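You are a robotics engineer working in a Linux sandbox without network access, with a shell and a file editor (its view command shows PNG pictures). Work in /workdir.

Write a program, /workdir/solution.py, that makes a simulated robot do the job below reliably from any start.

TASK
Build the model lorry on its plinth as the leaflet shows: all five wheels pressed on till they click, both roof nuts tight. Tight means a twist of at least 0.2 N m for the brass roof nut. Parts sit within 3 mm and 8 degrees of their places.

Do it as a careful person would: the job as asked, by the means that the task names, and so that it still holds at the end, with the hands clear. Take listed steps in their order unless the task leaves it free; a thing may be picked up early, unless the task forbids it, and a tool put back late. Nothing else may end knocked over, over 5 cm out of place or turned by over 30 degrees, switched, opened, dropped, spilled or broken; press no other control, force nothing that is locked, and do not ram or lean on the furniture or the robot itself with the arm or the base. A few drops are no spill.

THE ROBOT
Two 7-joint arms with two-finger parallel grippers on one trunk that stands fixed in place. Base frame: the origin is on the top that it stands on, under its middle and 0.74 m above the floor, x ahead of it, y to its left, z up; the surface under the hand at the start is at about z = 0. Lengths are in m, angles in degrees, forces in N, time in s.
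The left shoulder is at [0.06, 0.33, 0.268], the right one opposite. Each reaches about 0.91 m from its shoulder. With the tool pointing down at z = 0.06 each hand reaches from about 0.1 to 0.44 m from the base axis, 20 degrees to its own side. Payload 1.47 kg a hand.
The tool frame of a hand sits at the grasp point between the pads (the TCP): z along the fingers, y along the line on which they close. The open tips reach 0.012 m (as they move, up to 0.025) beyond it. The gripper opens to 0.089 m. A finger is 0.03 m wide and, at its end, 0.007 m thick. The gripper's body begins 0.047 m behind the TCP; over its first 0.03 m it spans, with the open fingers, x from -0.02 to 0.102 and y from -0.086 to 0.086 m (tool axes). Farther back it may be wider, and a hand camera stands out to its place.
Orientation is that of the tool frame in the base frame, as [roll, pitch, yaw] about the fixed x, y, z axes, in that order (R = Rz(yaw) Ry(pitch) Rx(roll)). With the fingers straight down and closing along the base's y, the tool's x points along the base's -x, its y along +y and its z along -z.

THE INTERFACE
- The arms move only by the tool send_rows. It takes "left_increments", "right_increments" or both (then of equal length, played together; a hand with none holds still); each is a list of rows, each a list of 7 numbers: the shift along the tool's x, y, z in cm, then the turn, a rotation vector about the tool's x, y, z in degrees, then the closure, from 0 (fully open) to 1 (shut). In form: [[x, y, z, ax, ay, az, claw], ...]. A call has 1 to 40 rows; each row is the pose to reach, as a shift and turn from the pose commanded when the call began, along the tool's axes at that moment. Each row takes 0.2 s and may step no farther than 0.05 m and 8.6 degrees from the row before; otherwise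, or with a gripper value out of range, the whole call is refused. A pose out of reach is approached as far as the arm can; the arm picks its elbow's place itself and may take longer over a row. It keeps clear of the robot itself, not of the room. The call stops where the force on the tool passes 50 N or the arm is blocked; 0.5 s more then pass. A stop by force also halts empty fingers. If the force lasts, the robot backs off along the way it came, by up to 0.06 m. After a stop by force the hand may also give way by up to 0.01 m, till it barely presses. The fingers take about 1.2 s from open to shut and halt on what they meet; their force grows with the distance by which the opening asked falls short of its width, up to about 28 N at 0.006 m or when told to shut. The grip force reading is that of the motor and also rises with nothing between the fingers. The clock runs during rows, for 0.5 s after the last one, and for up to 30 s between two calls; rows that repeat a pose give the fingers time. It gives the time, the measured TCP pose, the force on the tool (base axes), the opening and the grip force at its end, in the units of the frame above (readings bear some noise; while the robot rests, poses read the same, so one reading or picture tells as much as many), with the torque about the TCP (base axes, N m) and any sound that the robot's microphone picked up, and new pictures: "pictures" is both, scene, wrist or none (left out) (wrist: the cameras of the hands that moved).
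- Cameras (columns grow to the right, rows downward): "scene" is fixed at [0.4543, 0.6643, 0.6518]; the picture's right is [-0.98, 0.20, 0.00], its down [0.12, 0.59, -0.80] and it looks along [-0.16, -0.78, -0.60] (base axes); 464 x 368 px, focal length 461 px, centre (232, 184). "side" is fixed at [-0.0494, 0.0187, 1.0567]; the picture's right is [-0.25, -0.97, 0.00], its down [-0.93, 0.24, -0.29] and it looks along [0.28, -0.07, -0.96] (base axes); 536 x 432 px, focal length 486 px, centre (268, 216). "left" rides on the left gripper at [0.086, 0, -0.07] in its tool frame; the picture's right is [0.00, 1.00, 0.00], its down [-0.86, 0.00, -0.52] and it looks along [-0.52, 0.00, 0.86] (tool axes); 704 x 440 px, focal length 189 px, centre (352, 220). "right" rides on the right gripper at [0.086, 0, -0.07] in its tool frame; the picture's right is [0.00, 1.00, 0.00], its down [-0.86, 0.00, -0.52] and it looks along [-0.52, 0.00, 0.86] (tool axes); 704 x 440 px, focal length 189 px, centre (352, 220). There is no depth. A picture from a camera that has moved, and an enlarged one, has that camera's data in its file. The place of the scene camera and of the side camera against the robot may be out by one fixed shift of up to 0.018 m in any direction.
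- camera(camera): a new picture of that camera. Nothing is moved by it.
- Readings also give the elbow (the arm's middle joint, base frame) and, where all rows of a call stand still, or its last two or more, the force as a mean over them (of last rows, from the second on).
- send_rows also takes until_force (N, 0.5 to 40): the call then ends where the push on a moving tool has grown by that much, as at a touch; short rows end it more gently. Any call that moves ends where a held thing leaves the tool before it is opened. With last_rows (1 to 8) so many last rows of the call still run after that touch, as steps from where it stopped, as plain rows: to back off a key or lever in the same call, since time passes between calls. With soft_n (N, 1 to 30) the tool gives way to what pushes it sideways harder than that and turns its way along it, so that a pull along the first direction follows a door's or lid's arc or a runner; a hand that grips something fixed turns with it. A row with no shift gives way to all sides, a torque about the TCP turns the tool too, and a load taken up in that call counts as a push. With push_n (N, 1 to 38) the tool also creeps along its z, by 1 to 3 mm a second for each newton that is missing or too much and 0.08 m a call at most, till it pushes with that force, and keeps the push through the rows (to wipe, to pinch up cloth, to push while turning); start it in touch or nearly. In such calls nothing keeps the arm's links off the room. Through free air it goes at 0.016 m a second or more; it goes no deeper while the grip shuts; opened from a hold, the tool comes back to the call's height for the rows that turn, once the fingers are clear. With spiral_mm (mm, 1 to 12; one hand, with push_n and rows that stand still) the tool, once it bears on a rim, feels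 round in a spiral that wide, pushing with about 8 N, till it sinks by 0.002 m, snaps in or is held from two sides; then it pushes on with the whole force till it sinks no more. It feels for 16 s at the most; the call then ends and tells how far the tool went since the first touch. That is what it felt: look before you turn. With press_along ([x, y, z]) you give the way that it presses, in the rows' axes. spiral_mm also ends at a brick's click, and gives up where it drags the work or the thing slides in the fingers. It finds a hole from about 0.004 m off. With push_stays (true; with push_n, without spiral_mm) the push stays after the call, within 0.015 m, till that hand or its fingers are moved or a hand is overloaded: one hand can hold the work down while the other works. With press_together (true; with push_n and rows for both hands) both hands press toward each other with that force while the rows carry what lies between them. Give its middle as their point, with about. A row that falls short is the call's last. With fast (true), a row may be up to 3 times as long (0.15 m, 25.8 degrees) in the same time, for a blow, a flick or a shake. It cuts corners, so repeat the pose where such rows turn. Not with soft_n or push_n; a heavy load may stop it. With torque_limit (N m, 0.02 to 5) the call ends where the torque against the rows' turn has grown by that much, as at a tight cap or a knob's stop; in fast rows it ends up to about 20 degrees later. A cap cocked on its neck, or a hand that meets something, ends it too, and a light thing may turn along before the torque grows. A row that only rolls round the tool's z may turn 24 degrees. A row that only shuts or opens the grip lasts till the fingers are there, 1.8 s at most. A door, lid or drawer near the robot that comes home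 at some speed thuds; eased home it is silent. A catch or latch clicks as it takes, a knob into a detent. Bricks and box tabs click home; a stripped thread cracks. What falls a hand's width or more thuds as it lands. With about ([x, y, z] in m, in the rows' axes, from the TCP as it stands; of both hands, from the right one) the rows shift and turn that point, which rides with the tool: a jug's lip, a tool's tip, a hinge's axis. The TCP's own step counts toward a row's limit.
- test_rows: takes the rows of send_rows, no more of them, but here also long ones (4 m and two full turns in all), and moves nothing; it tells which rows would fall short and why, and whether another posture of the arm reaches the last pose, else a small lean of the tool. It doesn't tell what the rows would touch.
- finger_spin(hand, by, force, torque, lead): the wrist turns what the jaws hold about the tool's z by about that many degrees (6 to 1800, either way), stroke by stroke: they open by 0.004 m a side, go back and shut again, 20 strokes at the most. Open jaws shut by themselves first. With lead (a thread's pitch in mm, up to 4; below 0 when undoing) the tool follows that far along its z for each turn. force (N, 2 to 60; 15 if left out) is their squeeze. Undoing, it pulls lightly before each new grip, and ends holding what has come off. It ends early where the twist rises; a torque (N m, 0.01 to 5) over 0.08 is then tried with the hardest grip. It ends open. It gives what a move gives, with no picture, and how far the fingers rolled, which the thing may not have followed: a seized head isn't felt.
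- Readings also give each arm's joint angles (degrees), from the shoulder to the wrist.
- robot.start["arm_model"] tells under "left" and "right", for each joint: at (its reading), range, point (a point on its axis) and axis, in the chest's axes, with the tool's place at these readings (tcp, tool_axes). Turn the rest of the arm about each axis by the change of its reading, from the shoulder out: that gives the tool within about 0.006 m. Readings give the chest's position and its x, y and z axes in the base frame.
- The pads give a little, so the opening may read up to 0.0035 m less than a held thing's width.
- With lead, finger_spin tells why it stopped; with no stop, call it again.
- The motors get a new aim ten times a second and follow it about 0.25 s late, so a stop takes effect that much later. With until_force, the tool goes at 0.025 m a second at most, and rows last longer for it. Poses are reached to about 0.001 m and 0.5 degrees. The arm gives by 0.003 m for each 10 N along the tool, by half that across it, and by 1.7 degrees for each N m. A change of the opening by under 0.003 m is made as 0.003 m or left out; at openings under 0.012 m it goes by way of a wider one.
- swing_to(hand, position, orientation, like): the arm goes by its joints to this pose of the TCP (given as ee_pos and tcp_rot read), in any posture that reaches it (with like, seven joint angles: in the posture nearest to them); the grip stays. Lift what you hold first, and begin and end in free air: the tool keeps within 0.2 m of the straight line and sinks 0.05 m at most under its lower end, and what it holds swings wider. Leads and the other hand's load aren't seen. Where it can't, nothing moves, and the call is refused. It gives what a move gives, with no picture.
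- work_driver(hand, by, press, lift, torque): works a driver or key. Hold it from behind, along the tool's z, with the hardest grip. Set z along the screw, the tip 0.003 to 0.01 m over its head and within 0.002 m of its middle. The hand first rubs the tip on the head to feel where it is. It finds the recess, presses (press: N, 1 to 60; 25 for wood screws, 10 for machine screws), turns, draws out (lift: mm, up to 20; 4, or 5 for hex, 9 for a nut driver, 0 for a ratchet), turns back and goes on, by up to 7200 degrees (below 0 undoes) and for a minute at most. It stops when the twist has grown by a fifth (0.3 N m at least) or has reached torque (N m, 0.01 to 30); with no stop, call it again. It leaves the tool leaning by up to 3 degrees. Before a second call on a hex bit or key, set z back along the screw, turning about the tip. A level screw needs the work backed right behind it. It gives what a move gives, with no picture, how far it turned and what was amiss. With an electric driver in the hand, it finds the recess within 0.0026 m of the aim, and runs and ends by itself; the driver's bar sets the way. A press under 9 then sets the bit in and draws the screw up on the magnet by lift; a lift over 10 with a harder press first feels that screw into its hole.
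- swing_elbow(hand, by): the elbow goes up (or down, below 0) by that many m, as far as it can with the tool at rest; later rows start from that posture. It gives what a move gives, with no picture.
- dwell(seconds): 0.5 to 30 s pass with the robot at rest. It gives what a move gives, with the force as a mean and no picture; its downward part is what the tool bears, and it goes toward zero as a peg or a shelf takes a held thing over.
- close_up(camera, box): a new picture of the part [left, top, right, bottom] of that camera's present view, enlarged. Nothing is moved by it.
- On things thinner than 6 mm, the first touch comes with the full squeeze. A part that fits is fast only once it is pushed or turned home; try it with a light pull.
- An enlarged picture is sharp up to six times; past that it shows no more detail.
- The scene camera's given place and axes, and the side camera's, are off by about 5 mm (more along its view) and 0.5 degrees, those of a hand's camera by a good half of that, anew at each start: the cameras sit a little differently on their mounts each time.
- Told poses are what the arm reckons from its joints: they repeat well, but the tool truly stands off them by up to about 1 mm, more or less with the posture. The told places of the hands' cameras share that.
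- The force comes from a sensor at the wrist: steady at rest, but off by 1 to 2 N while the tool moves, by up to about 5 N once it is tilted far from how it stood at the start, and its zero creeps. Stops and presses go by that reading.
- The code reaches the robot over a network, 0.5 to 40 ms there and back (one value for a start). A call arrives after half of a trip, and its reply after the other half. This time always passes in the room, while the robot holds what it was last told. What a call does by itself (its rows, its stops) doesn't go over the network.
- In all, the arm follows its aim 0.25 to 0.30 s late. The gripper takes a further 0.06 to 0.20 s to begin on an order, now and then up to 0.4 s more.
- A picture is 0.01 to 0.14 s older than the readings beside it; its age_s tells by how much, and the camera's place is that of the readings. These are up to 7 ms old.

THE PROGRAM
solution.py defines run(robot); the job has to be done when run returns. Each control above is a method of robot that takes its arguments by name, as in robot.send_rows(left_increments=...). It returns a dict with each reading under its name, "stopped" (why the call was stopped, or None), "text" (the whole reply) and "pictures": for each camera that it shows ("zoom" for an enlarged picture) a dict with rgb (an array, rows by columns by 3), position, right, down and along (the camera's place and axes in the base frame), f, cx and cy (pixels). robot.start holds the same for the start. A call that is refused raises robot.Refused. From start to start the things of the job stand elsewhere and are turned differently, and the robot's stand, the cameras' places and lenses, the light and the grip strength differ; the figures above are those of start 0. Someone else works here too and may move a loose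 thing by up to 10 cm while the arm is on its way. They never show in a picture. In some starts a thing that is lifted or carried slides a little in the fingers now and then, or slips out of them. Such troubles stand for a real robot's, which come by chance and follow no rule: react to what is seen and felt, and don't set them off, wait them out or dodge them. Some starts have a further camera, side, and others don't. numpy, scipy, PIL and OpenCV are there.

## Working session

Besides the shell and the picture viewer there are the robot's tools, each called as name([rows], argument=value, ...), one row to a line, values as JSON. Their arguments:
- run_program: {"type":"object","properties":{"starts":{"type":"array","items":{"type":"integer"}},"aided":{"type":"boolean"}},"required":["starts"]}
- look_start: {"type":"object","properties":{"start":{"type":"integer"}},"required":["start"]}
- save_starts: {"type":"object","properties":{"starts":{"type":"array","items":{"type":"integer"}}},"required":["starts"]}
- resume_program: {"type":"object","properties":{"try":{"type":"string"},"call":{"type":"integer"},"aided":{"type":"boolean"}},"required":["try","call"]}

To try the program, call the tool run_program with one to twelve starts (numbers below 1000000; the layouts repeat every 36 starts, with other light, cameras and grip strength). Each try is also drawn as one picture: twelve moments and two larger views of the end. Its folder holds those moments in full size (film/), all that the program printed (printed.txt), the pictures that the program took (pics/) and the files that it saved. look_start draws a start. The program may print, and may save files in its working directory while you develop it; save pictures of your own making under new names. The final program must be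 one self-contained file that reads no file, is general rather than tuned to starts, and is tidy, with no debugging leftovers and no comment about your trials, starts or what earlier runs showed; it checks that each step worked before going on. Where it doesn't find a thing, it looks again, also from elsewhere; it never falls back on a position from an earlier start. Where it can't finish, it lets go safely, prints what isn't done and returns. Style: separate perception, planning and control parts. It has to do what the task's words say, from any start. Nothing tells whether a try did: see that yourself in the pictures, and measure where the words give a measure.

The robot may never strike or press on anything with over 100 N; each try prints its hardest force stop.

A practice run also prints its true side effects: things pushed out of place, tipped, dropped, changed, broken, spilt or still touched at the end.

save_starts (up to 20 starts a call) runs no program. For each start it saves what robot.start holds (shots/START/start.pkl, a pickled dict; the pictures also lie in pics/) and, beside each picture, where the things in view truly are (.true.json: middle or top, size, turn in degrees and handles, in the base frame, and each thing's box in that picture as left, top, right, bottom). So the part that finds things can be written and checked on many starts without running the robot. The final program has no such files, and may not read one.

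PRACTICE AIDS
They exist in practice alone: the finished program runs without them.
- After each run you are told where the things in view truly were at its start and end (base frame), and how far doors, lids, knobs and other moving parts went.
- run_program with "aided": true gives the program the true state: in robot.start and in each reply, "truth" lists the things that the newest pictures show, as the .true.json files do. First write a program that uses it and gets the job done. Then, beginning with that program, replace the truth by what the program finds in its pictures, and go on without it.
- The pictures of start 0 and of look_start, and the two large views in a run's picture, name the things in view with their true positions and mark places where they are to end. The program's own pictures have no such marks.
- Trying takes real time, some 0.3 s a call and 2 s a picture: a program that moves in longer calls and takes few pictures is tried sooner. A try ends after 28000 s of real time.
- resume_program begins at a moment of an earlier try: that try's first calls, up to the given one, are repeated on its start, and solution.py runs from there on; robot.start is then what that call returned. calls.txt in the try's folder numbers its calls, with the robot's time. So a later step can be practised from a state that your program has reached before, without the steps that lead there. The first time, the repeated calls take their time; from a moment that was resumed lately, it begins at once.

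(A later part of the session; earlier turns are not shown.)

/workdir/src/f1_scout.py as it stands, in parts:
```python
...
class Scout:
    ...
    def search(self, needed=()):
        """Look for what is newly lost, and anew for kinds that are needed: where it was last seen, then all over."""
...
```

```bash
cd /workdir && cat src/b3_kit.py; cat lab.py
```

```text
# ======================================================================================
# The parts and the leaflet's steps
# ======================================================================================

@dataclass(eq=False)
class Grasp:
    """The tool's pose in a part's frame, the width that the fingers close on, and how poor a hold that gives.

    Grasps of one family come from the same direction.
    """
    tool: np.ndarray
    width: float
    flaw: float = 0.0
    family: tuple = ()


@dataclass(eq=False)
class Pinch:
    """A box in a part (mm) on whose faces the fingers can close along an axis, and what speaks against doing so."""
    closing: np.ndarray
    xs: tuple
    ys: tuple
    zs: tuple
    flaw: float = 0.0

    LEANS = np.arange(-60, 61, 15) * DEG
    RISES = np.array([-11, -8, -5, 1.6, 2.6, 4.5, 7.5, 11, 15, 20, 26]) * MM

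    def bearings(self):
        """Each way of coming at the box: the side that is taken for its bottom, and the tool's axes."""
        across = np.roll(self.closing, 1), np.roll(self.closing, 2)
        for side, sign, lean, flip in itertools.product(across, (-1, 1), self.LEANS, (-1, 1)):
            fingers = turn(self.closing, lean) @ (sign * side)
            yield sign * side, np.transpose([np.cross(flip * self.closing, fingers), flip * self.closing, fingers])

    def grasps(self, down, axes, shape):
        """The grasps of one bearing, with the pads' leading corners at several heights and places along the box."""
        low, high = np.transpose([self.xs, self.ys, self.zs]) * MM
        width, middle, along = (high - low) @ self.closing, (low + high) / 2, np.cross(self.closing, down)
        half = (high - low) / 2 * (1 - self.closing)
        face = middle + np.array(list(itertools.product(*(np.linspace(-size, size, int(size / MM) + 1) for size in half))))
        corner = axes @ [PAD * np.sign(np.round(axes[:, 0] @ down, 6)), 0, tip_reach(width)]
        slides = np.arange(-26, 27) * 2.5 * MM
        underneath = (shape.corners @ down).max() - middle @ down - half @ np.abs(down)
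        for rise in self.RISES[self.RISES + underneath > 1.5 * MM]:
            places = middle + (half @ np.abs(down) - rise) * down - corner + slides[:, None] * along
            x, _, z = np.moveaxis((face - places[:, None]) @ axes - tip_reach(width) * Z, -1, 0)
            inset = np.minimum(PAD - np.abs(x), np.minimum(-z, PAD_LENGTH + z))
            shares = (inset > 0) / np.maximum((inset > 0).sum(1, keepdims=True), 1)
            patch = shares @ face
            size = np.sqrt(np.abs(shares @ (face**2).sum(1) - (patch**2).sum(1)))
            lever = np.linalg.norm((patch - shape.balance) * (1 - self.closing), axis=1)
            flaws = (0.6 * np.exp(-np.maximum(inset.max(1), 0) / (4 * MM)) + 0.5 * np.exp(-size / (3 * MM))
                     + 8 * lever + 0.5 * np.abs(slides) + self.flaw)
            for index in range(flaws.argmin() % 3, len(slides), 3):
                if inset[index].max() > 0.8 * MM:
                    yield Grasp(pose(places[index], axes), width, flaws[index], (self, *axes.round(3).ravel()))


@dataclass(eq=False)
class Kind:
    """A sort of thing.

    turns counts the turns about its z that leave it as it was, and a reversible one may be turned over as well.
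    """
    name: str
    shape: Shape
    colours: str
    turns: int = 1
    pinches: tuple = ()
    reversible: bool = False

    @cached_property
    def twins(self):
        return np.array([pose(rotation=turn(Z, 2 * np.pi * index / self.turns) @ turn(X, over * np.pi))
                         for over in range(1 + self.reversible) for index in range(self.turns)])

    def unlike(self, directions, others, angle):
        """Whether no twin turns some directions into any of the others."""
        turned = self.twins[:, :3, :3] @ directions
        return all(np.abs(turned - other).max((1, 2)).min() > angle for other in others)

    @cached_property
    def rests(self):
        """The ways in which it can lie on the table, the right way up first."""
        downs = []
        for down in self.shape.footings:
            if self.unlike(down[:, None], downs, 12 * DEG):
                downs.append(down[:, None])
        return [self.resting(upending(down.ravel())) for down in downs]

    def resting(self, axes):
        return pose(-(self.shape.corners @ axes[2]).min() * Z, axes)

    def levelled(self, where):
        """A pose put flat on the table, if it is all but that."""
        for rest, twin in itertools.product(self.rests, self.twins):
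            if np.linalg.norm((rest @ twin)[2, :3] - where[2, :3]) < 3 * DEG:
                return slid(rest @ twin, where)
        return where

    @cached_property
    def grasps(self):
        found = []
        for pinch in self.pinches:
            bearings = []
            for down, axes in pinch.bearings():
                if self.unlike(np.c_[down, axes], bearings, DEG):
                    bearings.append(np.c_[down, axes])
                    found += pinch.grasps(down, axes, self.shape)
        return found


CHASSIS = Kind("chassis", draw_chassis(), "purple yellow", 1, (Pinch(Y, (-60, 60), (-31.75, 31.75), (-17, 0)),))
WHEEL_RACK = Kind("wheel rack", draw_rack(66, 40, 12), "yellow", 2, (Pinch(Y, (-60, 60), (-40, 40), (0, 12)),))
BOARD_RACK = Kind("board rack", draw_rack(46, 49.7, 16), "yellow")
WHEEL = Kind("wheel", draw_wheel(), "dark", 24, reversible=True, pinches=(
    Pinch(X, (-21.65, 21.65), (0, 0), (-6, 6)), Pinch(Z, (-13, 13), (-13, 13), (-6.5, 6.5), 0.9)))
CLOCKWORK = Kind("clockwork unit", draw_clockwork(), "dark", 2, (
    Pinch(Y, (-16, 16), (-16.9, 16.9), (0, 24)), Pinch(X, (-16.9, 16.9), (-16, 16), (0, 24), 0.2)))
RADIATOR = Kind("radiator", draw_radiator(), "yellow pale", 2, (
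    Pinch(Y, (-4.6, 4.6), (-22, 22), (0, 37)), Pinch(X, (-5.45, 5.45), (-21, 21), (0, 37), 0.2)))
BONNET = Kind("bonnet", draw_bonnet(), "teal", 2, (
    Pinch(Y, (-19.5, 19.5), (-20, 20), (0, 31)), Pinch(X, (-19.5, 19.5), (-20, 20), (29.5, 31), 0.3)))
STEERING_WHEEL = Kind("steering wheel", draw_steering_wheel(), "dark", 24, (
    Pinch(X, (-13, 13), (0, 0), (0, 9)), Pinch(Z, (-8, 8), (-8, 8), (0, 9), 0.3)))
SEAT = Kind("seat", draw_seat(), "red", 1, (
    Pinch(Y, (-11, 11), (-19, 19), (0, 15)), Pinch(Y, (6, 11), (-19, 19), (0, 39)),
    Pinch(X, (5.1, 12), (-18, 18), (17, 39), 0.3), Pinch(X, (-12, 12), (-18, 18), (0, 15), 0.3),
    Pinch(Z, (-11, 3), (-18, 18), (0, 16), 0.3)))
BED = Kind("load bed", draw_bed(), "yellow teal", 1, (
    Pinch(Y, (-50, 50), (-28.45, 28.45), (0, 11.9)), Pinch(X, (-50.1, -48.5), (-25, 25), (13, 50), 0.5),
    Pinch(Z, (-44, 50), (-28, 28), (0, 11.9), 0.3)))
TAILBOARD = Kind("tailboard", draw_board(4), "pale yellow", 2, (
    Pinch(Y, (-12.7, 12.7), (-3.3, 3.3), (0, 23.6)), Pinch(X, (-25.4, 25.4), (-0.75, 0.75), (0, 25), 0.5)))
SIDEBOARD = Kind("sideboard", draw_board(6), "teal yellow", 2, (
    Pinch(Y, (-21, 21), (-0.75, 0.75), (0, 25)), Pinch(X, (-38.1, 38.1), (-0.75, 0.75), (0, 25), 0.5)))
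ROOF = Kind("roof", draw_roof(), "pale yellow", 2, (
    Pinch(Y, (-38, 38), (-28, 28), (0, 10)), Pinch(X, (-38.1, 38.1), (-28, 28), (8.5, 10), 0.3)))
NUT = Kind("nut", draw_nut(), "yellow pale", 24, (
    Pinch(X, (-12.1, 12.1), (0, 0), (3, 13)), Pinch(Z, (-4, 4), (-4, 4), (0, 13), 0.3)))
BASES = (CHASSIS, WHEEL_RACK, BOARD_RACK)
KIT = (*BASES, CLOCKWORK, RADIATOR, BONNET, STEERING_WHEEL, SEAT, BED, ROOF, NUT, NUT)


@dataclass(eq=False)
class Place:
    """Where a kind of part goes on the kind that bears it, or on the table.

    It goes in along a way; it meets its pins at entry, and is let go while still short of home (mm).
    """
    kind: Kind
    bearer: Kind | None
    spot: tuple
    entry: float = 10.0
    axes: np.ndarray = field(default_factory=lambda: np.eye(3))
    way: np.ndarray = field(default_factory=lambda: Z)
    short: float = 0.0

    def pose(self, out=0.0):
        return pose(np.multiply(self.spot, MM) + out * self.way, self.axes)

    @property
    def threaded(self):
        return self.kind is NUT and self.bearer is CHASSIS


ON_EDGE = turn(X, 90 * DEG)
CROSSWISE = turn(Z, 90 * DEG)
SLOTS = (
    *(Place(WHEEL, WHEEL_RACK, (x, y, 25.5), 9, ON_EDGE) for x in (-38, 38) for y in (-23, 23)),
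    *(Place(SIDEBOARD, BOARD_RACK, (0, y, 16)) for y in (-36, 0)),
    Place(TAILBOARD, BOARD_RACK, (0, 36, 16)),
)
LEAFLET = (
    *(Place(WHEEL, CHASSIS, (x, side * 41.4, AXLE_LEVEL), 14, ON_EDGE, side * Y, 5.5) for x in AXLES for side in (-1, 1)),
    Place(CLOCKWORK, CHASSIS, (-83, 0, 0)),
    Place(RADIATOR, CHASSIS, (-109.5, 0, 0)),
    Place(BONNET, CHASSIS, (-83, 0, 0), 40),
    Place(STEERING_WHEEL, CHASSIS, (-44, 0, 32), 9, short=1.5),
    Place(SEAT, CHASSIS, (-8.1, 0, 0)),
    Place(BED, CHASSIS, (63.5, 0, 0)),
    Place(TAILBOARD, BED, (44, 0, 11.9), axes=CROSSWISE),
    *(Place(SIDEBOARD, BED, (-6, side * 23, 11.9)) for side in (-1, 1)),
    Place(ROOF, CHASSIS, (-27, 0, 58), 11, CROSSWISE),
    *(Place(NUT, CHASSIS, (x, y, 68), 9, short=6) for x, y in PILLARS),
)


class Thing:
    """One thing of the kit.

    Its mounting is its pose on what bears it, or in the base frame; None while it is lost.
    Its haunts are mountings and bearers at which it is worth looking for it then.
    """

    def __init__(self, kind):
        self.kind = kind
        self.mounting = None
        self.bearer = None
        self.load = []
        self.last_seen = None
        self.haunts = []
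        self.searches = 0

    def put(self, mounting, bearer=None):
        if self.bearer:
            self.bearer.load.remove(self)
        if bearer:
            bearer.load.append(self)
        self.mounting, self.bearer = mounting, bearer

    def hand_to(self, bearer):
        """Let another thing, or the table, bear it where it is."""
        self.put(inverse(bearer.pose) @ self.pose if bearer else self.pose, bearer)

    def lose(self):
        self.last_seen, self.searches = self.pose, 0
        self.put(None)

    def mark(self):
        self.haunts = [(self.mounting, self.bearer)]

    @property
    def root(self):
        return self.bearer.root if self.bearer else self

    @property
    def family(self):
        return [self] + [member for thing in self.load for member in thing.family]

    @property
    def pose(self):
        return self.bearer.pose @ self.mounting if self.bearer else self.mounting

    @pose.setter
    def pose(self, where):
        self.mounting = inverse(self.bearer.pose) @ where if self.bearer else where

    @property
    def middle(self):
        return carry(self.pose, self.kind.shape.middle)

    @property
    def corners(self):
        return carry(self.pose, self.whole.corners)

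    @property
    def whole(self):
        """Its shape with all that it bears."""
        borne = [(thing.whole, thing.mounting) for thing in self.load]
        return Group([(self.kind.shape, np.eye(4)), *borne]) if borne else self.kind.shape
"""offline helpers on top of the built solution"""
import sys,glob,json,pickle,time,re,os,importlib
sys.path.insert(0,'/workdir')
import numpy as np, cv2
from solution import *
from off import tile, truth
np.set_printoptions(precision=4,suppress=True,linewidth=170)
def load(f,opening=FULL_OPENING):
    j=json.load(open(f[:-3]+'json')); im=cv2.imread(f)[...,::-1].copy()
    cam=pose(j['position'],straighten(np.transpose([j['right'],j['down'],j['along']])))
    v=View(im,cam,j['f'],(j['cx']-.5,j['cy']-.5),(draw_hand(opening),cam@inverse(CAMERA))); v.name=f.split('/')[-1][:-4]; return v
def files(run,pat='*'):
    return sorted([f for f in glob.glob(f'/workdir/runs/{run}/pics/{pat}.png') if not re.search('scene|side',f.split('/')[-1])],key=lambda f:int(f.split('/')[-1].split('_')[0]))
def bgr(v): return v.rgb[...,::-1].copy()
def overlay(im,v,shape,T,col=(0,255,255)):
    for p in v.edges(shape,T)[1]: im[int(round(p[1])),int(round(p[0]))]=col
    return im
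def start(i): return pickle.load(open(f'/workdir/shots/{i%36}/start.pkl','rb'))
def records(run):
    fh=open(glob.glob(f'/workdir/runs/{run}/**/views.pkl',recursive=True)[0],'rb'); L=[]
    while fh.peek(1):
        x=pickle.load(fh); L+=x if isinstance(x,list) else [x]
    return L
def views(run,want=lambda d:True):
    """generator; the pictures are matched by their sums"""
    cache=f'/tmp/sums_{run}.pkl'
    if not os.path.exists(cache): pickle.dump({int(cv2.imread(f)[::7,::7].sum()):f for f in files(run)},open(cache,'wb'))
    ims=pickle.load(open(cache,'rb'))
    for d in records(run):
        if d['sum'] not in ims or not want(d): continue
        f=ims[d['sum']]; v=View(cv2.imread(f)[...,::-1].copy(),d['tool']@d['mount'],d['f'],d['centre'],(draw_hand(d['opening']),d['tool'])); v.name=f.split('/')[-1][:-4]; v.d=d; yield v
```

```bash
cd /workdir && export OMP_NUM_THREADS=1; awk '$1>=420 && $1<=450' runs/034_start5/log.txt | cut -c1-130; timeout 300 python -m exp.show 034_start5 454 671 763 791
```

```text
423     measure load bed s 0.73 m 0.000 c 0.87 [ 0.  -0.5  0.6 -0.6  0.1 -0.1] err [-0.4  1.   0.8]
423     measure chassis s 0.76 m 0.000 c 0.70 [ 0.1  0.5 -0.3  0.1  0.   0.1] err [-0.1  1.3 -1. ]
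426     measure load bed s 0.74 m 0.000 c 0.90 [ 0.   0.2 -0.4  0.5 -0.1  0. ] err [-0.7 -0.2  0. ]
426     measure chassis s 0.58 m 0.000 c 0.45 [-0.3 -4.8 -0.8 -0.4  0.2  0.1] err [-0.4 -3.4 -1.8]
426     out 17.4 aside 4.9 turn 1.0 F [-0.6  0.3  0.3] 
428     out 11.4 aside 0.7 turn 0.5 F [-0.5  0.4  1. ] touch
430     measure load bed s 0.73 m 0.000 c 0.91 [ 0.  -0.   0.1  0.1  0.  -0. ] err [-0.3  0.1 -0.5]
430     measure chassis s 0.58 m 0.000 c 0.30 [ 0.2  0.5  0.5  1.  -0.2 -0.2] err [-0.3 -3.1 -1.3]
430     out 13.2 aside 0.4 turn 1.0 F [-0.9  0.3  0.3] 
432     out 9.7 aside 0.6 turn 0.6 F [-0.7  0.3  1.3] touch
434     measure load bed s 0.73 m 0.000 c 0.90 [-0.  0.  0.  0. -0.  0.] err [0.2 0.6 0.2]
434     measure chassis s 0.56 m 0.001 c 0.36 [ 0.2 -0.4 -0.  -0.2 -0.1  0.1] err [-0.1 -3.4 -1.3]
434     out 13.2 aside 1.1 turn 0.5 F [-0.3  0.3  0.2] 
436     out 10.1 aside 1.1 turn 0.2 F [-0.6  0.6  0.8] touch
438     measure load bed s 0.73 m 0.000 c 0.90 [ 0.  0.  0.  0. -0.  0.] err [-0.5 -0.3  0.4]
438     measure chassis s 0.58 m 0.001 c 0.36 [-0.2 -0.   0.2  0.2  0.1 -0.1] err [-0.3 -3.5 -1.1]
438     out 13.0 aside 1.1 turn 0.1 F [-0.5  0.4  0.2] 
440     out 9.7 aside 0.9 turn 0.1 F [-0.9  0.2  1.4] touch
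442     measure load bed s 0.73 m 0.000 c 0.90 [ 0.  0.  0.  0. -0.  0.] err [ 0.  -0.5  0.3]
442     measure chassis s 0.58 m 0.008 c 0.36 [-0.  -0.3 -0.3 -0.2  0.   0.1] err [-0.3 -3.7 -1.4]
442     out 13.5 aside 1.1 turn 0.2 F [-0.7  0.4  0.5] 
444     out 10.3 aside 0.8 turn 0.3 F [-1.2  0.6  1.4] touch
446     measure load bed s 0.74 m 0.000 c 0.93 [-0.  -0.   0.1  0.1  0.   0. ] err [-0.6  0.5  0.2]
446     measure chassis s 0.56 m 0.007 c 0.40 [ 0.1  0.3  0.3  0.1 -0.  -0.1] err [-0.2 -3.4 -1.2]
446     out 13.0 aside 1.4 turn 0.3 F [-0.1  0.3  0.7] 
448     out 10.1 aside 1.0 turn 0.2 F [-0.3  0.2  1.5] touch
450     measure load bed s 0.74 m 0.000 c 0.91 [ 0.  0. -0.  0. -0. -0.] err [0.2 0.6 0.2]
450     measure chassis s 0.57 m 0.002 c 0.36 [-0.  -0.1 -0.3 -0.1  0.1  0. ] err [-0.2 -3.5 -1.5]
450     out 13.5 aside 0.4 turn 0.3 F [-0.2  0.3  0.6] 
```

View /workdir/v/m.png

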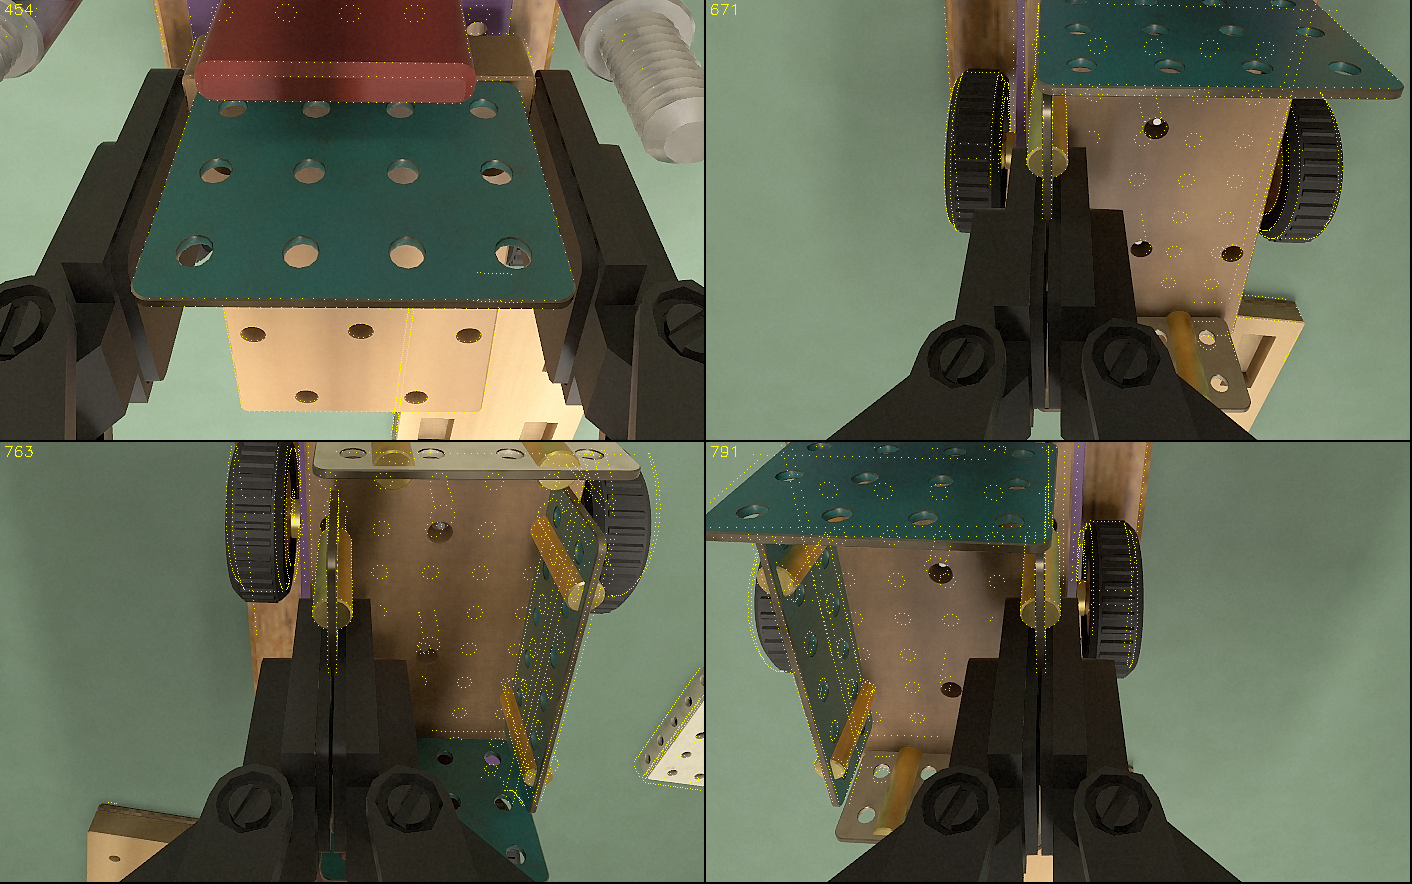

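```bash
cd /workdir && awk '$1>=622 && $1<=662' runs/034_start5/log.txt | grep -v "measure load" | cut -c1-150; echo; awk '$1>=679 && $1<=712' runs/034_start5/log.txt | grep -v "measure load" | cut -c1-150
```

```text
627     measure board rack s 0.78 m 0.000 c 0.65 [-0.4 -0.3  0.1 -0.   0.2  0. ] 
627     measure sideboard s 0.75 m 0.000 c 0.96 [ 0.   0.2 -0.2  0.3 -0.  -0. ] err [ 0.2  0.5 -0.3]
630     grip 1.6 (1.5) 24.0
631   put right lean 1 [  2 -29   0 147   0  63  93] cost 0.02 ret 0.00 sweep 0
636     measure sideboard s 0.72 m 0.000 c 0.93 [-0.1 -0.4  0.6  0.2  0.1  0.1] err [0.2 0.1 0.4]
636     measure chassis s 0.72 m 0.000 c 0.73 [ 0.1  0.8 -0.1 -0.4  0.1  0.3] err [ 0.2  1.6 -0.8]
639     measure sideboard s 0.72 m 0.000 c 0.94 [ 0.1 -0.4  0.7  0.5 -0.1 -0.3] err [ 0.1 -0.3  0.7]
639     measure chassis s 0.70 m 0.003 c 0.67 [ 0.4 -0.5 -0.1  0.2  0.1  0. ] err [ 0.6  1.1 -0.9]
639     out 17.3 aside 0.5 turn 0.8 F [-0.4  0.   0.8] 
641     out 3.1 aside 0.4 turn 0.3 F [-0.2  0.1  1.6] touch
643     measure sideboard s 0.72 m 0.000 c 0.89 [ 0.2 -0.3  1.   0.6 -0.1 -0.4] err [ 0.3 -0.8  2.4]
643     measure chassis s 0.63 m 0.019 c 0.68 [ 0.1  0.   0.1  0.  -0.2  0.2] err [ 0.7  1.1 -0.8]
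643     out 7.1 aside 0.5 turn 1.2 F [-0.1  0.5  0.9] 
645     out 4.9 aside 0.7 turn 0.3 F [0.5 0.4 1.3] touch
647     measure sideboard s 0.71 m 0.000 c 0.88 [ 0.  -0.2  0.4  0.3 -0.1  0.1] err [ 0.3 -1.   2.9]
647     measure chassis s 0.65 m 0.015 c 0.69 [ 0.5  0.1 -0.3  0.1  0.1  0.4] err [ 1.2  1.2 -1.1]
647     out 8.7 aside 0.8 turn 0.3 F [0.1 0.4 0.8] 
649     out 5.4 aside 0.1 turn 0.4 F [ 0.8 -2.3  1.6] touch
651     measure sideboard s 0.69 m 0.000 c 0.90 [ 0.2 -0.1  0.2  0.1 -0.1 -0.4] err [ 0.3 -1.1  2.9]
651     measure chassis s 0.66 m 0.014 c 0.74 [0.1 0.3 0.  0.  0.1 0.3] err [ 1.4  0.5 -1.1]
651     out 8.5 aside 0.5 turn 0.9 F [ 1.6 -3.8 -0.1] 
653     out 5.3 aside 0.9 turn 0.4 F [ 0.8 -2.7  1.2] touch
655     measure sideboard s 0.68 m 0.000 c 0.93 [-0.1 -0.1  0.2  0.1 -0.1  0.2] err [ 0.  -1.1  2.6]
655     measure chassis s 0.66 m 0.003 c 0.72 [-0.4 -0.1  0.  -0.   0.   0.1] err [ 0.9  0.4 -1.1]
655     out 7.1 aside 0.5 turn 1.3 F [ 1.7 -2.7 -0.4] 
657     out 4.4 aside 0.4 turn 0.5 F [ 1.4 -3.   1.1] touch
659     measure sideboard s 0.69 m 0.000 c 0.93 [ 0.1 -0.   0.2  0.2 -0.1 -0.2] err [ 0.6 -1.5  2.9]
659     measure chassis s 0.67 m 0.018 c 0.67 [-1.5  0.7 -0.1 -0.   0.   0.6] err [ 1.5  1.1 -1.1]
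659     out 7.5 aside 0.4 turn 0.4 F [ 2.3 -1.1 -0.6] 
661     out 4.7 aside 0.2 turn 0.2 F [ 1.3 -2.7  1.4] touch

679 SETBACK the sideboard does not go in
679   put right lean 1 [  3 -32   0 149   0  62 -91] cost 0.07 ret 0.00 sweep 0
684     measure sideboard s 0.77 m 0.000 c 0.92 [ 0.3  0.4 -3.3 -0.3 -0.4  0.5] err [-0.3  1.9  3.8]
684     measure chassis s 0.73 m 0.003 c 0.66 [-1.4  0.3  0.1 -0.1  0.  -0.4] err [ 0.5  0.3 -0.7]
687     measure sideboard s 0.67 m 0.000 c 0.91 [ 0.2 -0.2 -0.8  0.4  0.2  0.4] err [-0.1  1.1  3.3]
687     measure chassis s 0.70 m 0.000 c 0.71 [-0.2 -0.4 -0.1 -0.1  0.  -0.1] err [ 0.4 -0.  -0.7]
687     out 15.6 aside 0.2 turn 0.8 F [-0.3 -0.2  1.2] 
689     out 11.9 aside 0.5 turn 0.3 F [-0.5  0.4  1.2] touch
691     measure sideboard s 0.69 m 0.000 c 0.93 [ 0.1 -0.3 -0.6  0.2 -0.1  0.1] err [-0.1  1.1  2. ]
691     measure chassis s 0.67 m 0.000 c 0.74 [-0.1  0.1 -0.4  0.1  0.1 -0. ] err [ 0.2  0.1 -1.1]
691     out 15.3 aside 0.2 turn 0.6 F [-0.1  0.   0.8] 
693     out 3.0 aside 0.5 turn 0.4 F [-0.7  0.4  1.8] touch
695     measure sideboard s 0.76 m 0.000 c 0.92 [ 0.2  0.1  0.2 -0.  -0.5  0. ] err [-0.4  1.8  2.8]
695     measure chassis s 0.66 m 0.000 c 0.72 [-0.3  0.   0.3 -0.  -0.5 -0.3] err [-0.1  0.1 -0.8]
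695     out 6.4 aside 0.4 turn 1.7 F [-0.1  0.3  0.8] 
697     out 3.5 aside 0.9 turn 0.2 F [-0.3 -0.1  1.4] touch
699     measure sideboard s 0.77 m 0.000 c 0.91 [ 0.  -0.1  0.  -0.1 -0.2 -0.1] err [0.4 1.6 2.4]
699     measure chassis s 0.69 m 0.000 c 0.73 [-0.2  0.3 -0.1 -0.   0.1 -0. ] err [-0.3  0.4 -1. ]
699     out 6.9 aside 1.1 turn 0.2 F [-0.2  0.3  0.8] 
701     out 3.6 aside 0.2 turn 0.1 F [0.  1.  1.9] touch
703     measure sideboard s 0.74 m 0.000 c 0.93 [ 0.   0.1 -0.   0.2 -0.2 -0.1] err [0.4 1.3 2.7]
703     measure chassis s 0.70 m 0.000 c 0.71 [ 0.3 -0.4  0.1  0.1  0.   0.1] err [ 0.1  0.1 -0.9]
703     out 5.9 aside 0.4 turn 0.4 F [1.6 1.3 0.6] 
705     out 3.2 aside 0.7 turn 0.4 F [2.5 2.7 0.7] touch
707     measure sideboard s 0.76 m 0.000 c 0.92 [ 0.   0.  -0.   0.  -0.   0.1] err [-0.2  1.5  2.6]
707     measure chassis s 0.70 m 0.000 c 0.71 [-0.3  0.1  0.   0.  -0.   0.1] err [-0.2  0.2 -0.9]
707     out 5.4 aside 0.5 turn 0.2 F [ 2.2  2.4 -0.4] 
709     out 2.8 aside 0.4 turn 0.2 F [0.5 0.6 1.9] touch
712     measure chassis s 0.60 m 0.000 c 0.75 [-0.2 -0.3 -0.1  0.  -0.1 -0.2] err [-0.4 -0.1 -1. ]
712     measure sideboard s 0.78 m 0.000 c 0.95 [ 0.1 -0.3  0.3 -0.  -0.2  0. ] err [0.5 0.3 0.5]
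712   released out 0.3 aside 0.6 turn 0.2
712 STEP 12 sideboard clock 902.2 real 2070
712   plan sideboard [ 258. -573.   24.] to load bed w 1.5 tip [0. 0. 4.] total 0.75 right lean 0 [ -51  -30    0  148    0   62 -134] cost 0.02 ret 0
```

```bash
cd /workdir && cat src/b1_shapes.py | sed -n 1,139p
```

```text
# ======================================================================================
# The kit
# ======================================================================================
# The chassis frame lies in the middle of the deck's top, x toward the tail.

PITCH = 12.7
DECK = 56 * MM
AXLES = (-82.9, 70.1)
AXLE_LEVEL = -11
DECK_PINS = ((-109.5, -12.7), (-109.5, 12.7), (-94, 0), (-72, 0), (-11, -11), (-11, 11), (45.5, 0), (81.5, 0))
PILLARS = ((-27, -26), (-27, 26))


def grid(count):
    return (np.arange(count) - (count - 1) / 2) * PITCH


def draw_chassis():
    shape = Shape(2.0)
    shape.box((-116, 116), (-31.75, 31.75), (-17, 0))
    shape.box((-128, 128), (-55, 55), (-56, -42.6), trim=4)
    for x, y in itertools.product(grid(18), grid(5)):
        shape.ring((x, y, 0), 2.03)
    for x, y in DECK_PINS:
        shape.rod((x, y, 0), 2, (0, 10), rims=(False, False))
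    shape.box((-61.35, -59.85), (-25.4, 25.4), (0, 27.7), trim=2)
    shape.rod((-44, 0, 0), 3.25, (0, 32))
    shape.rod((-44, 0, 0), 2, (32, 40), rims=(False, False))
    for x, y in PILLARS:
        shape.rod((x, y, 0), 4.45, (0, 66.3))
        shape.rod((x, y, 0), 2.9, (66.3, 76.5), rims=(False, False))
    for x, side in itertools.product(AXLES, (-1, 1)):
        shape.rod((x, 0, AXLE_LEVEL), 4.85, (side * 31.75, side * 34.7), axis=1)
        shape.rod((x, 0, AXLE_LEVEL), 2, (side * 34.7, side * 48.5), axis=1, rims=(False, False))
    return shape


def draw_wheel():
    shape = Shape(1.0)
    shape.rod((0, 0, 0), 21.6, (-4.7, 4.7))
    shape.rod((0, 0, 0), 19.6, (-6.5, 6.5))
    for side, radius in itertools.product((-1, 1), (15.55, 4.45, 2.75)):
        shape.ring((0, 0, side * 6.5), radius)
    return shape


def draw_clockwork():
    shape = Shape(1.0)
    shape.box((-16.9, 16.9), (-16.9, 16.9), (22.4, 24), trim=3)
    shape.box((-16.9, 16.9), (-16.9, 16.9), (0, 1.6), trim=3)
    shape.rod((0, 0, 0), 13, (1.6, 22.4), rims=(False, False))
    shape.rod((0, 0, 0), 2.5, (24, 35.3))
    shape.ring((0, 0, 37), 1.2)
    for side in (-1, 1):
        shape.ring((side * 11, 0, 24), 2.5)
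    return shape


def draw_radiator():
    shape = Shape(1.0)
    shape.box((-5.45, 5.45), (-22, 22), (0, 38), bevel=0.83, trim=1.5)
    shape.rod((0, 0, 0), 3.15, (38, 41.8))
    return shape


def draw_bonnet():
    shape = Shape(1.0)
    shape.box((-19.5, 19.5), (-20, 20), (29.5, 31))
    for side in (-1, 1):
        shape.box((-19.5, 19.5), (side * 18.5, side * 20), (0, 29.5))
    for x, y in itertools.product(grid(3), grid(3)):
        shape.ring((x, y, 31), 2.1 if x or y else 3.2)
    return shape


def draw_steering_wheel():
    shape = Shape(1.0)
    shape.rod((0, 0, 0), 13, (0, 9))
    for radius in (10.2, 6.45, 2.75):
        shape.ring((0, 0, 9), radius)
    return shape


def draw_seat():
    shape = Shape(1.0)
    shape.box((-12, 12), (-19, 19), (0, 16), bevel=1.28, trim=2)
    shape.box((5.1, 12), (-19, 19), (14, 40.3), bevel=1.28, trim=2)
    for side in (-1, 1):
        shape.ring((-2.9, side * 11, 16), 2.95)
    return shape


def draw_bed():
    shape = Shape(1.2)
    shape.box((-50.9, 50.9), (-28.45, 28.45), (0, 11.9))
    shape.box((-50.1, -48.5), (-25.3, 25.3), (11.9, 50), trim=2)
    for side in (-1, 1):
        for x, y in ((side * 18, 0), (-31.4, side * 23), (19.4, side * 23), (44, side * 12.7)):
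            shape.ring((x, y, 11.9), 2.6)
    return shape


def draw_board(columns):
    half = columns * PITCH / 2
    shape = Shape(1.0)
    shape.box((-half, half), (-0.75, 0.75), (0, 25.3), trim=2.5)
    for side in (-1, 1):
        shape.rod((side * (half - PITCH), 0, 0), 3.3, (0, 23.6))
        shape.rod((side * (half - PITCH), 0, 0), 2, (-10, 0), rims=(False, False))
        for x, z in itertools.product(grid(columns), 12.7 + grid(2)):
            shape.ring((x, side * 0.75, z), 2.1, axis=1)
    return shape


def draw_roof():
    shape = Shape(1.2)
    shape.box((-38.1, 38.1), (-28, 28), (8.5, 10))
    for side in (-1, 1):
        shape.box((-38.1, 38.1), (side * 26.5, side * 28), (0, 8.5))
        shape.ring((side * 26, 0, 10), 3.4)
    for x, y in itertools.product(grid(6), grid(4)):
        shape.ring((x, y, 10), 2.05)
    return shape


def draw_nut():
    shape = Shape(0.8)
    shape.rod((0, 0, 0), 12.1, (3, 13))
    shape.rod((0, 0, 0), 6, (0, 3), rims=(False, False))
    shape.ring((0, 0, 13), 3.25)
    return shape


def draw_rack(half_x, half_y, height):
    shape = Shape(1.5)
    shape.box((-half_x, half_x), (-half_y, half_y), (0, height), trim=3)
    return shape
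```

```bash
cd /workdir && cat > exp/slides.py <<'E'
import re,glob,sys,numpy as np
np.set_printoptions(precision=1,suppress=True)
num=lambda s:np.array([float(x) for x in s.split()])
for f in sorted(sum((glob.glob(f'runs/{a}_start*/log.txt') for a in sys.argv[1:]),[])):
    held=None; out=[]
    for l in open(f):
        if m:=re.search(r'plan (.*?) \[',l): name=m[1]; held=None
        if ' grip ' in l: held=name; acc=np.zeros(6); first=True
        if held and (m:=re.search(r'measure (.*?) s (\S+) .*?\[(.*?)\] err \[(.*?)\]',l)) and m[1]==held and first:
            d=num(m[3]); e=num(m[4]); first=False
            t=d[:3]-e
            out.append('%s%s/%s'%(held[:5],t,d[3:]) if np.abs(t).max()>1.4 else '.')
    print(f[5:16],' '.join(out))
E
python exp/slides.py 030 034
```

```text
030_start0/ 
030_start12 
030_start17 
030_start21 
034_start11 . . .
034_start13 . . . . . . . . . . . . . . .
034_start20 . . . . . . . . . . . . . sideb[1.3 1.7 0.4]/[-0.4 -0.   0.2] . . .
034_start22 . . .
034_start5/ . . . . . . . . . . . load [ 0.4 -1.5 -0.2]/[-0.6  0.1 -0.1] . tailb[-0.5  0.5  3.9]/[ 0.1 -0.4 -0.1] . . roof[ 0.4 -0.3 -3.9]/[-3.1 -0.3  0. ] . .
034_start6/ . wheel[ 0.2 -1.9  1.4]/[-0.3  0.   0. ] . . . .
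```

```bash
cd /workdir && grep -n "seat" runs/034_start13/log.txt | head -3 >/dev/null; awk '/STEP 8/{p=1} p' runs/034_start13/log.txt | head -32 | cut -c1-150; echo ....;  awk '/STEP 11/{p=1} p' runs/034_start13/log.txt | grep -E "out |SETBACK|plan|put|released|STEP|!" | cut -c1-130 | awk '{k=$2; if(k=="out"){ if($0~/touch/) printf "%s ",$3} else print ""$0}' | head -60
```

```text
315 STEP 8 seat clock 434.7 real 798
315   plan seat [422. 132.  20.] to chassis w 38.0 tip [ 8.  0. 11.] total 0.20 right lean 0 [ 51  23   0  90   0  67 114] cost 0.02 ret 0.00 sweep 0
322     measure seat s 0.52 m 0.000 c 0.73 [ 0.   1.2  0.1 -0.   0.2  0.1] err [0.8 0.1 0.2]
325     grip 38.0 (38.0) 27.4
326   put right lean 0 [ 43 -10   0 131   0  59 133] cost 0.01 ret 0.00 sweep 0
331     measure seat s 0.53 m 0.000 c 0.87 [-0.   0.1  0.1  1.2  0.  -0. ] err [ 0.2 -0.7  0.3]
331     measure chassis s 0.75 m 0.000 c 0.70 [ 0.1 -0.4 -0.2  0.   0.1 -0.1] err [-0.5 -0.3 -1. ]
334     measure seat s 0.52 m 0.000 c 0.84 [ 0.  -1.   1.7 -2.4 -0.1  0. ] err [ 0.3 -1.2  2.3]
334     measure chassis s 0.61 m 0.000 c 0.79 [ 0.2  0.2  0.1  0.1  0.  -0.2] err [-0.3 -0.1 -0.9]
334     out 18.3 aside 1.2 turn 2.6 F [ 0.3  0.  -0.2] 
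336     out 11.3 aside 0.8 turn 0.2 F [ 0.1  0.1 -0.5] touch
338     measure seat s 0.62 m 0.000 c 0.84 [ 0.  -0.9 -0.7 -3.3  0.1  0. ] err [-0.4 -1.   1.8]
338     measure chassis s 0.63 m 0.000 c 0.83 [-0.2 -0.  -0.1 -0.  -0.1  0.1] err [-0.5 -0.1 -1. ]
338     out 13.9 aside 1.1 turn 3.3 F [ 0.2  0.2 -0.4] 
340     out 11.5 aside 1.2 turn 0.4 F [ 0.4 -0.1  0.3] touch
342     measure seat s 0.65 m 0.000 c 0.83 [ 0.   0.1 -0.2 -0.2 -0.  -0.1] err [-0.4 -1.   1.1]
342     measure chassis s 0.58 m 0.000 c 0.74 [ 0.1  0.1 -0.2  0.  -0.   0.1] err [-0.4 -0.1 -1.2]
342     out 14.4 aside 0.9 turn 0.5 F [ 0.5  0.1 -0.4] 
344     out 10.3 aside 1.6 turn 0.4 F [ 0.1 -0.6 -0.1] touch
346     measure seat s 0.64 m 0.000 c 0.83 [-0.1  0.1 -0.   0.1 -0.   0. ] err [-0.  -1.1  1.6]
346     measure chassis s 0.60 m 0.000 c 0.73 [ 0.1  0.1  0.2  0.1  0.  -0.1] err [-0.3  0.1 -1. ]
346     out 13.7 aside 1.3 turn 0.5 F [ 0.2  0.1 -0.2] 
348     out 11.2 aside 1.3 turn 0.2 F [0.4 0.1 0. ] touch
350     measure seat s 0.65 m 0.000 c 0.83 [ 0.1  0.1 -0.1 -0.1 -0.  -0.1] err [-0.6 -0.6  0.3]
350     measure chassis s 0.57 m 0.000 c 0.77 [ 0.   0.  -0.1 -0.1  0.  -0. ] err [-0.3  0.1 -1.1]
350     out 14.5 aside 1.2 turn 0.3 F [-0.1  0.6 -0.4] 
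352     out 11.2 aside 0.9 turn 0.3 F [0.2 0.2 0. ] touch
354     measure seat s 0.66 m 0.000 c 0.84 [-0.1  0.1  0.1  0.3 -0.   0. ] err [-0.5 -1.2  0.3]
354     measure chassis s 0.59 m 0.000 c 0.77 [ 0.  -0.2  0.1  0.  -0.   0.1] err [-0.3 -0.  -1. ]
354     out 14.4 aside 0.8 turn 0.3 F [ 0.2  0.2 -0.5] 
356     out 11.3 aside 1.2 turn 0.3 F [ 0.4 -0.1  0.2] touch
358     measure seat s 0.66 m 0.000 c 0.83 [-0.1 -0.   0.   0.  -0.   0. ] err [-0.  -0.4  1.3]
....
555 STEP 11 sideboard clock 712.0 real 1459
555   plan sideboard [ 219. -220.   24.] to load bed w 1.5 tip [0. 0. 4.] total 0.81 left lean 0 [ 74  21   0  93   0  66 -10] cos
566   put left lean 1 [ 57  10   0 107   1  62 -33] cost 0.01 ret 0.00 sweep 0
2.1 579   released out 0.7 aside 0.4 turn 0.8
579 STEP 12 sideboard clock 743.0 real 1535
579   plan sideboard [ 183. -224.   24.] to load bed w 1.5 tip [0. 0. 4.] total 1.09 left lean 0 [ 72  15   0 102   0  64 -12] cos
590   put left lean 0 [ 53  15   0 101   0  64 -37] cost 0.01 ret 0.00 sweep 0
3.4 4.9 5.2 6.2 6.1 6.7 6.6 6.0 6.7 6.1 638 SETBACK the sideboard does not go in
638   put left lean 0 [ 52  12   0 105   0  63 146] cost 0.06 ret 0.00 sweep 0
15.4 5.7 5.6 5.0 5.3 5.9 7.0 5.9 6.4 683 SETBACK the left hand did not arrive: None
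683   put left lean 1 [ 52  13   0 104   1  62 143] cost 0.80 ret 0.00 sweep 0
14.2 14.8 14.9 5.3 7.8 5.7 7.6 5.4 5.1 6.4 731 SETBACK the sideboard does not go in
731   put left lean 0 [ 72  15   0 102   0  64 -12] cost 1.86 ret 0.06 sweep 0
5.1 5.0 5.4 5.9 5.6 6.4 6.4 6.0 5.9 5.6 779 SETBACK the sideboard does not go in
779   put left lean 1 [ 70 -17   0 137   0  59 -18] cost 0.01 ret 0.00 sweep 0
789   released out 0.1 aside 1.7 turn 0.7
789   plan sideboard [187. -23.  18.] to load bed w 1.5 tip [0. 0. 4.] total 0.23 right lean 0 [ 67 -26   0 145   0  61 -24] cost 
803   put right lean 1 [ 36 -11   0 132   0  60 -56] cost 0.01 ret 0.00 sweep 0
12.5 14.4 14.0 4.9 5.6 5.9 8.8 6.0 6.0 6.6 851 SETBACK the sideboard does not go in
851   put right lean 1 [ 36 -12   0 132  -1  60 126] cost 0.07 ret 0.00 sweep 0
15.1 14.7 4.7 5.1 3.5 4.7 5.4 6.7 6.3 5.9 899 SETBACK the sideboard does not go in
899   put right lean 0 [ 37 -11   0 132   0  59 123] cost 0.80 ret 0.00 sweep 0
15.7 6.3 5.8 5.8 6.0 7.0 6.3 6.3 5.5 5.7 947 SETBACK the sideboard does not go in
947   put right lean 1 [ 67 -27   0 146   1  61 152] cost 0.02 ret 0.00 sweep 0
957 SETBACK the sideboard is not where it was
962 SETBACK no sideboard can be brought to its place
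962 SETBACK no sideboard can be brought to its place
962 SETBACK no sideboard can be brought to its place
962 SETBACK no sideboard can be brought to its place
```

```bash
cd /workdir && awk '/STEP 10/{p=1} p' runs/034_start5/log.txt | head -18 | grep -v "measure load" | cut -c1-150; echo; awk '/STEP 1 /{p=1} p' runs/034_start6/log.txt | head -14 | cut -c1-150; echo;  awk '/STEP 6 /{p=1} p' runs/034_start6/log.txt | head -12 | cut -c1-190
```

```text
596 STEP 10 tailboard clock 777.5 real 1650
596   plan tailboard [ 294. -578.   24.] to load bed w 6.6 tip [0. 0. 4.] total 0.12 right lean 0 [ -47  -24    0  143    0   61 -129] cost 0.01 ret 0
603     measure board rack s 0.75 m 0.000 c 0.63 [ 0.   0.5  0.   0.1 -0.1 -0.1] 
603     measure tailboard s 0.73 m 0.000 c 0.98 [-0.   0.3  0.6 -0.2  0.2  0.1] err [-0.2  0.7  0.3]
606     grip 6.8 (6.6) 27.3
607   put right lean 0 [ 12 -33   0 150   0  63  13] cost 0.06 ret 0.00 sweep 0
612     measure tailboard s 0.71 m 0.000 c 0.78 [ 0.1  0.1  0.6  0.1 -0.4 -0.1] err [ 0.6 -0.4 -3.3]
612     measure chassis s 0.78 m 0.003 c 0.65 [ 0.4 -0.5  0.3 -0.2 -0.1  0.1] err [ 0.2  0.2 -0.5]
615     measure tailboard s 0.73 m 0.000 c 0.89 [-0.1 -0.1  4.  -0.  -0.3  0.1] err [0.2 0.5 0.1]
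615     measure chassis s 0.72 m 0.000 c 0.88 [ 0.   0.4 -0.1  0.2  0.  -0.1] err [ 0.2  0.6 -0.6]
615     out 21.3 aside 0.7 turn 1.3 F [-0.3  0.5  1.2] 
617     out 2.0 aside 0.7 turn 0.3 F [-0.3  0.3  1.6] touch
620     measure chassis s 0.69 m 0.000 c 0.71 [-0.2  0.1 -0.6 -0.1  0.2  0.1] err [ 0.1  0.7 -1.2]
620     measure tailboard s 0.76 m 0.000 c 0.96 [-0.1 -0.1  1.9 -0.1 -0.4  0.2] err [-0.2 -0.  -0.1]
620   released out 1.9 aside 0.5 turn 0.6
620 STEP 11 sideboard clock 805.8 real 1726

71 STEP 1 wheel clock 109.3 real 216
71   plan wheel [401. 180.  25.] to chassis w 43.3 tip [ 0. -8.  8.] total 0.43 left lean 0 [ 24 -16   0 137   0  59 -11] cost 0.01 ret 0.00 sweep 0
78     measure wheel rack s 0.52 m 0.000 c 0.83 [-0.2  0.2 -0.8 -0.1  0.4  0.2] 
78     measure wheel s 0.56 m 0.000 c 0.33 [-0.2  0.1 -0.2 -0.  -0.1 -0.2] err [-1.1  1.1 -1.9]
81     grip 43.7 (43.3) 26.7
82   put left lean 0 [ 61  14   0 102   0  64 -34] cost 0.19 ret 0.00 sweep 0
87     measure wheel s 0.58 m 0.000 c 0.37 [-0.  -0.1 -1.5 -0.3  0.   0. ] err [-0.2  1.8 -2.9]
87     measure chassis s 0.69 m 0.000 c 0.79 [-0.4  0.4 -1.1  0.3  0.  -0.2] err [-0.5  0.7 -1.9]
90     measure wheel s 0.54 m 0.000 c 0.40 [-0.  -0.2  0.2  0.4 -0.  -0. ] err [ 0.8  1.6 -2.2]
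90     measure chassis s 0.64 m 0.000 c 0.52 [ 0.6 -0.4  0.3 -0.1  0.2  0.3] err [ 0.1  0.3 -1.5]
93     measure wheel s 0.53 m 0.000 c 0.41 [-0.  -0.1  0.1 -0.   0.   0.1] err [ 0.4  1.6 -2.4]
93     measure chassis s 0.85 m 0.000 c 0.74 [-0.1  0.1 -0.1 -0.1 -0.1 -0.1] err [ 0.   0.4 -1.7]
93     out 10.0 aside 0.2 turn 0.1 F [ 0.2 -0.3 -0.7] 
97     measure chassis s 0.56 m 0.000 c 0.73 [ 0.3  0.4 -0.2  0.1 -0.1  0.1] err [ 0.3  0.8 -1.8]

239 STEP 6 bonnet clock 329.7 real 600
239   plan bonnet [171. 271.  16.] to TABLE [188. 138.   0.] w 39.0 tip [  0. -11.  20.] total 4.28 right lean 60 [  66    8    0  126  100   34 -125] cost 1.40 ret 0.06 sweep 0
249     measure bonnet s 0.85 m 0.000 c 0.80 [ 0.4 -0.9 -0.3 -0.3 -0.1 -0.2] err [ 1.1 -0.7 -0.8]
252     grip 38.7 (39.0) 27.5
253 SETBACK no way to set the bonnet down
253   put right lean 60 [137 -26 -66 140 163   5 169] cost 1.57 ret 0.00 sweep 0
254    REFUSED swing_to [137. -26. -66. 140. 163.   5. 169.] it found no way there; nothing moved
254    REFUSED swing_to [136. -24. -44. 122. 163. -77.   0.] it found no way there; nothing moved
254    REFUSED swing_to [126. -29. -47. 126. 163. -16. 175.] it found no way there; nothing moved
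254    REFUSED swing_to [136. -24. -44. 122. 163. -77. 169.] it found no way there; nothing moved
254    REFUSED swing_to [ 136.  -24.  -44.  122.  163.  -77. -125.] it found no way there; nothing moved
254 SETBACK no way for the right arm
```

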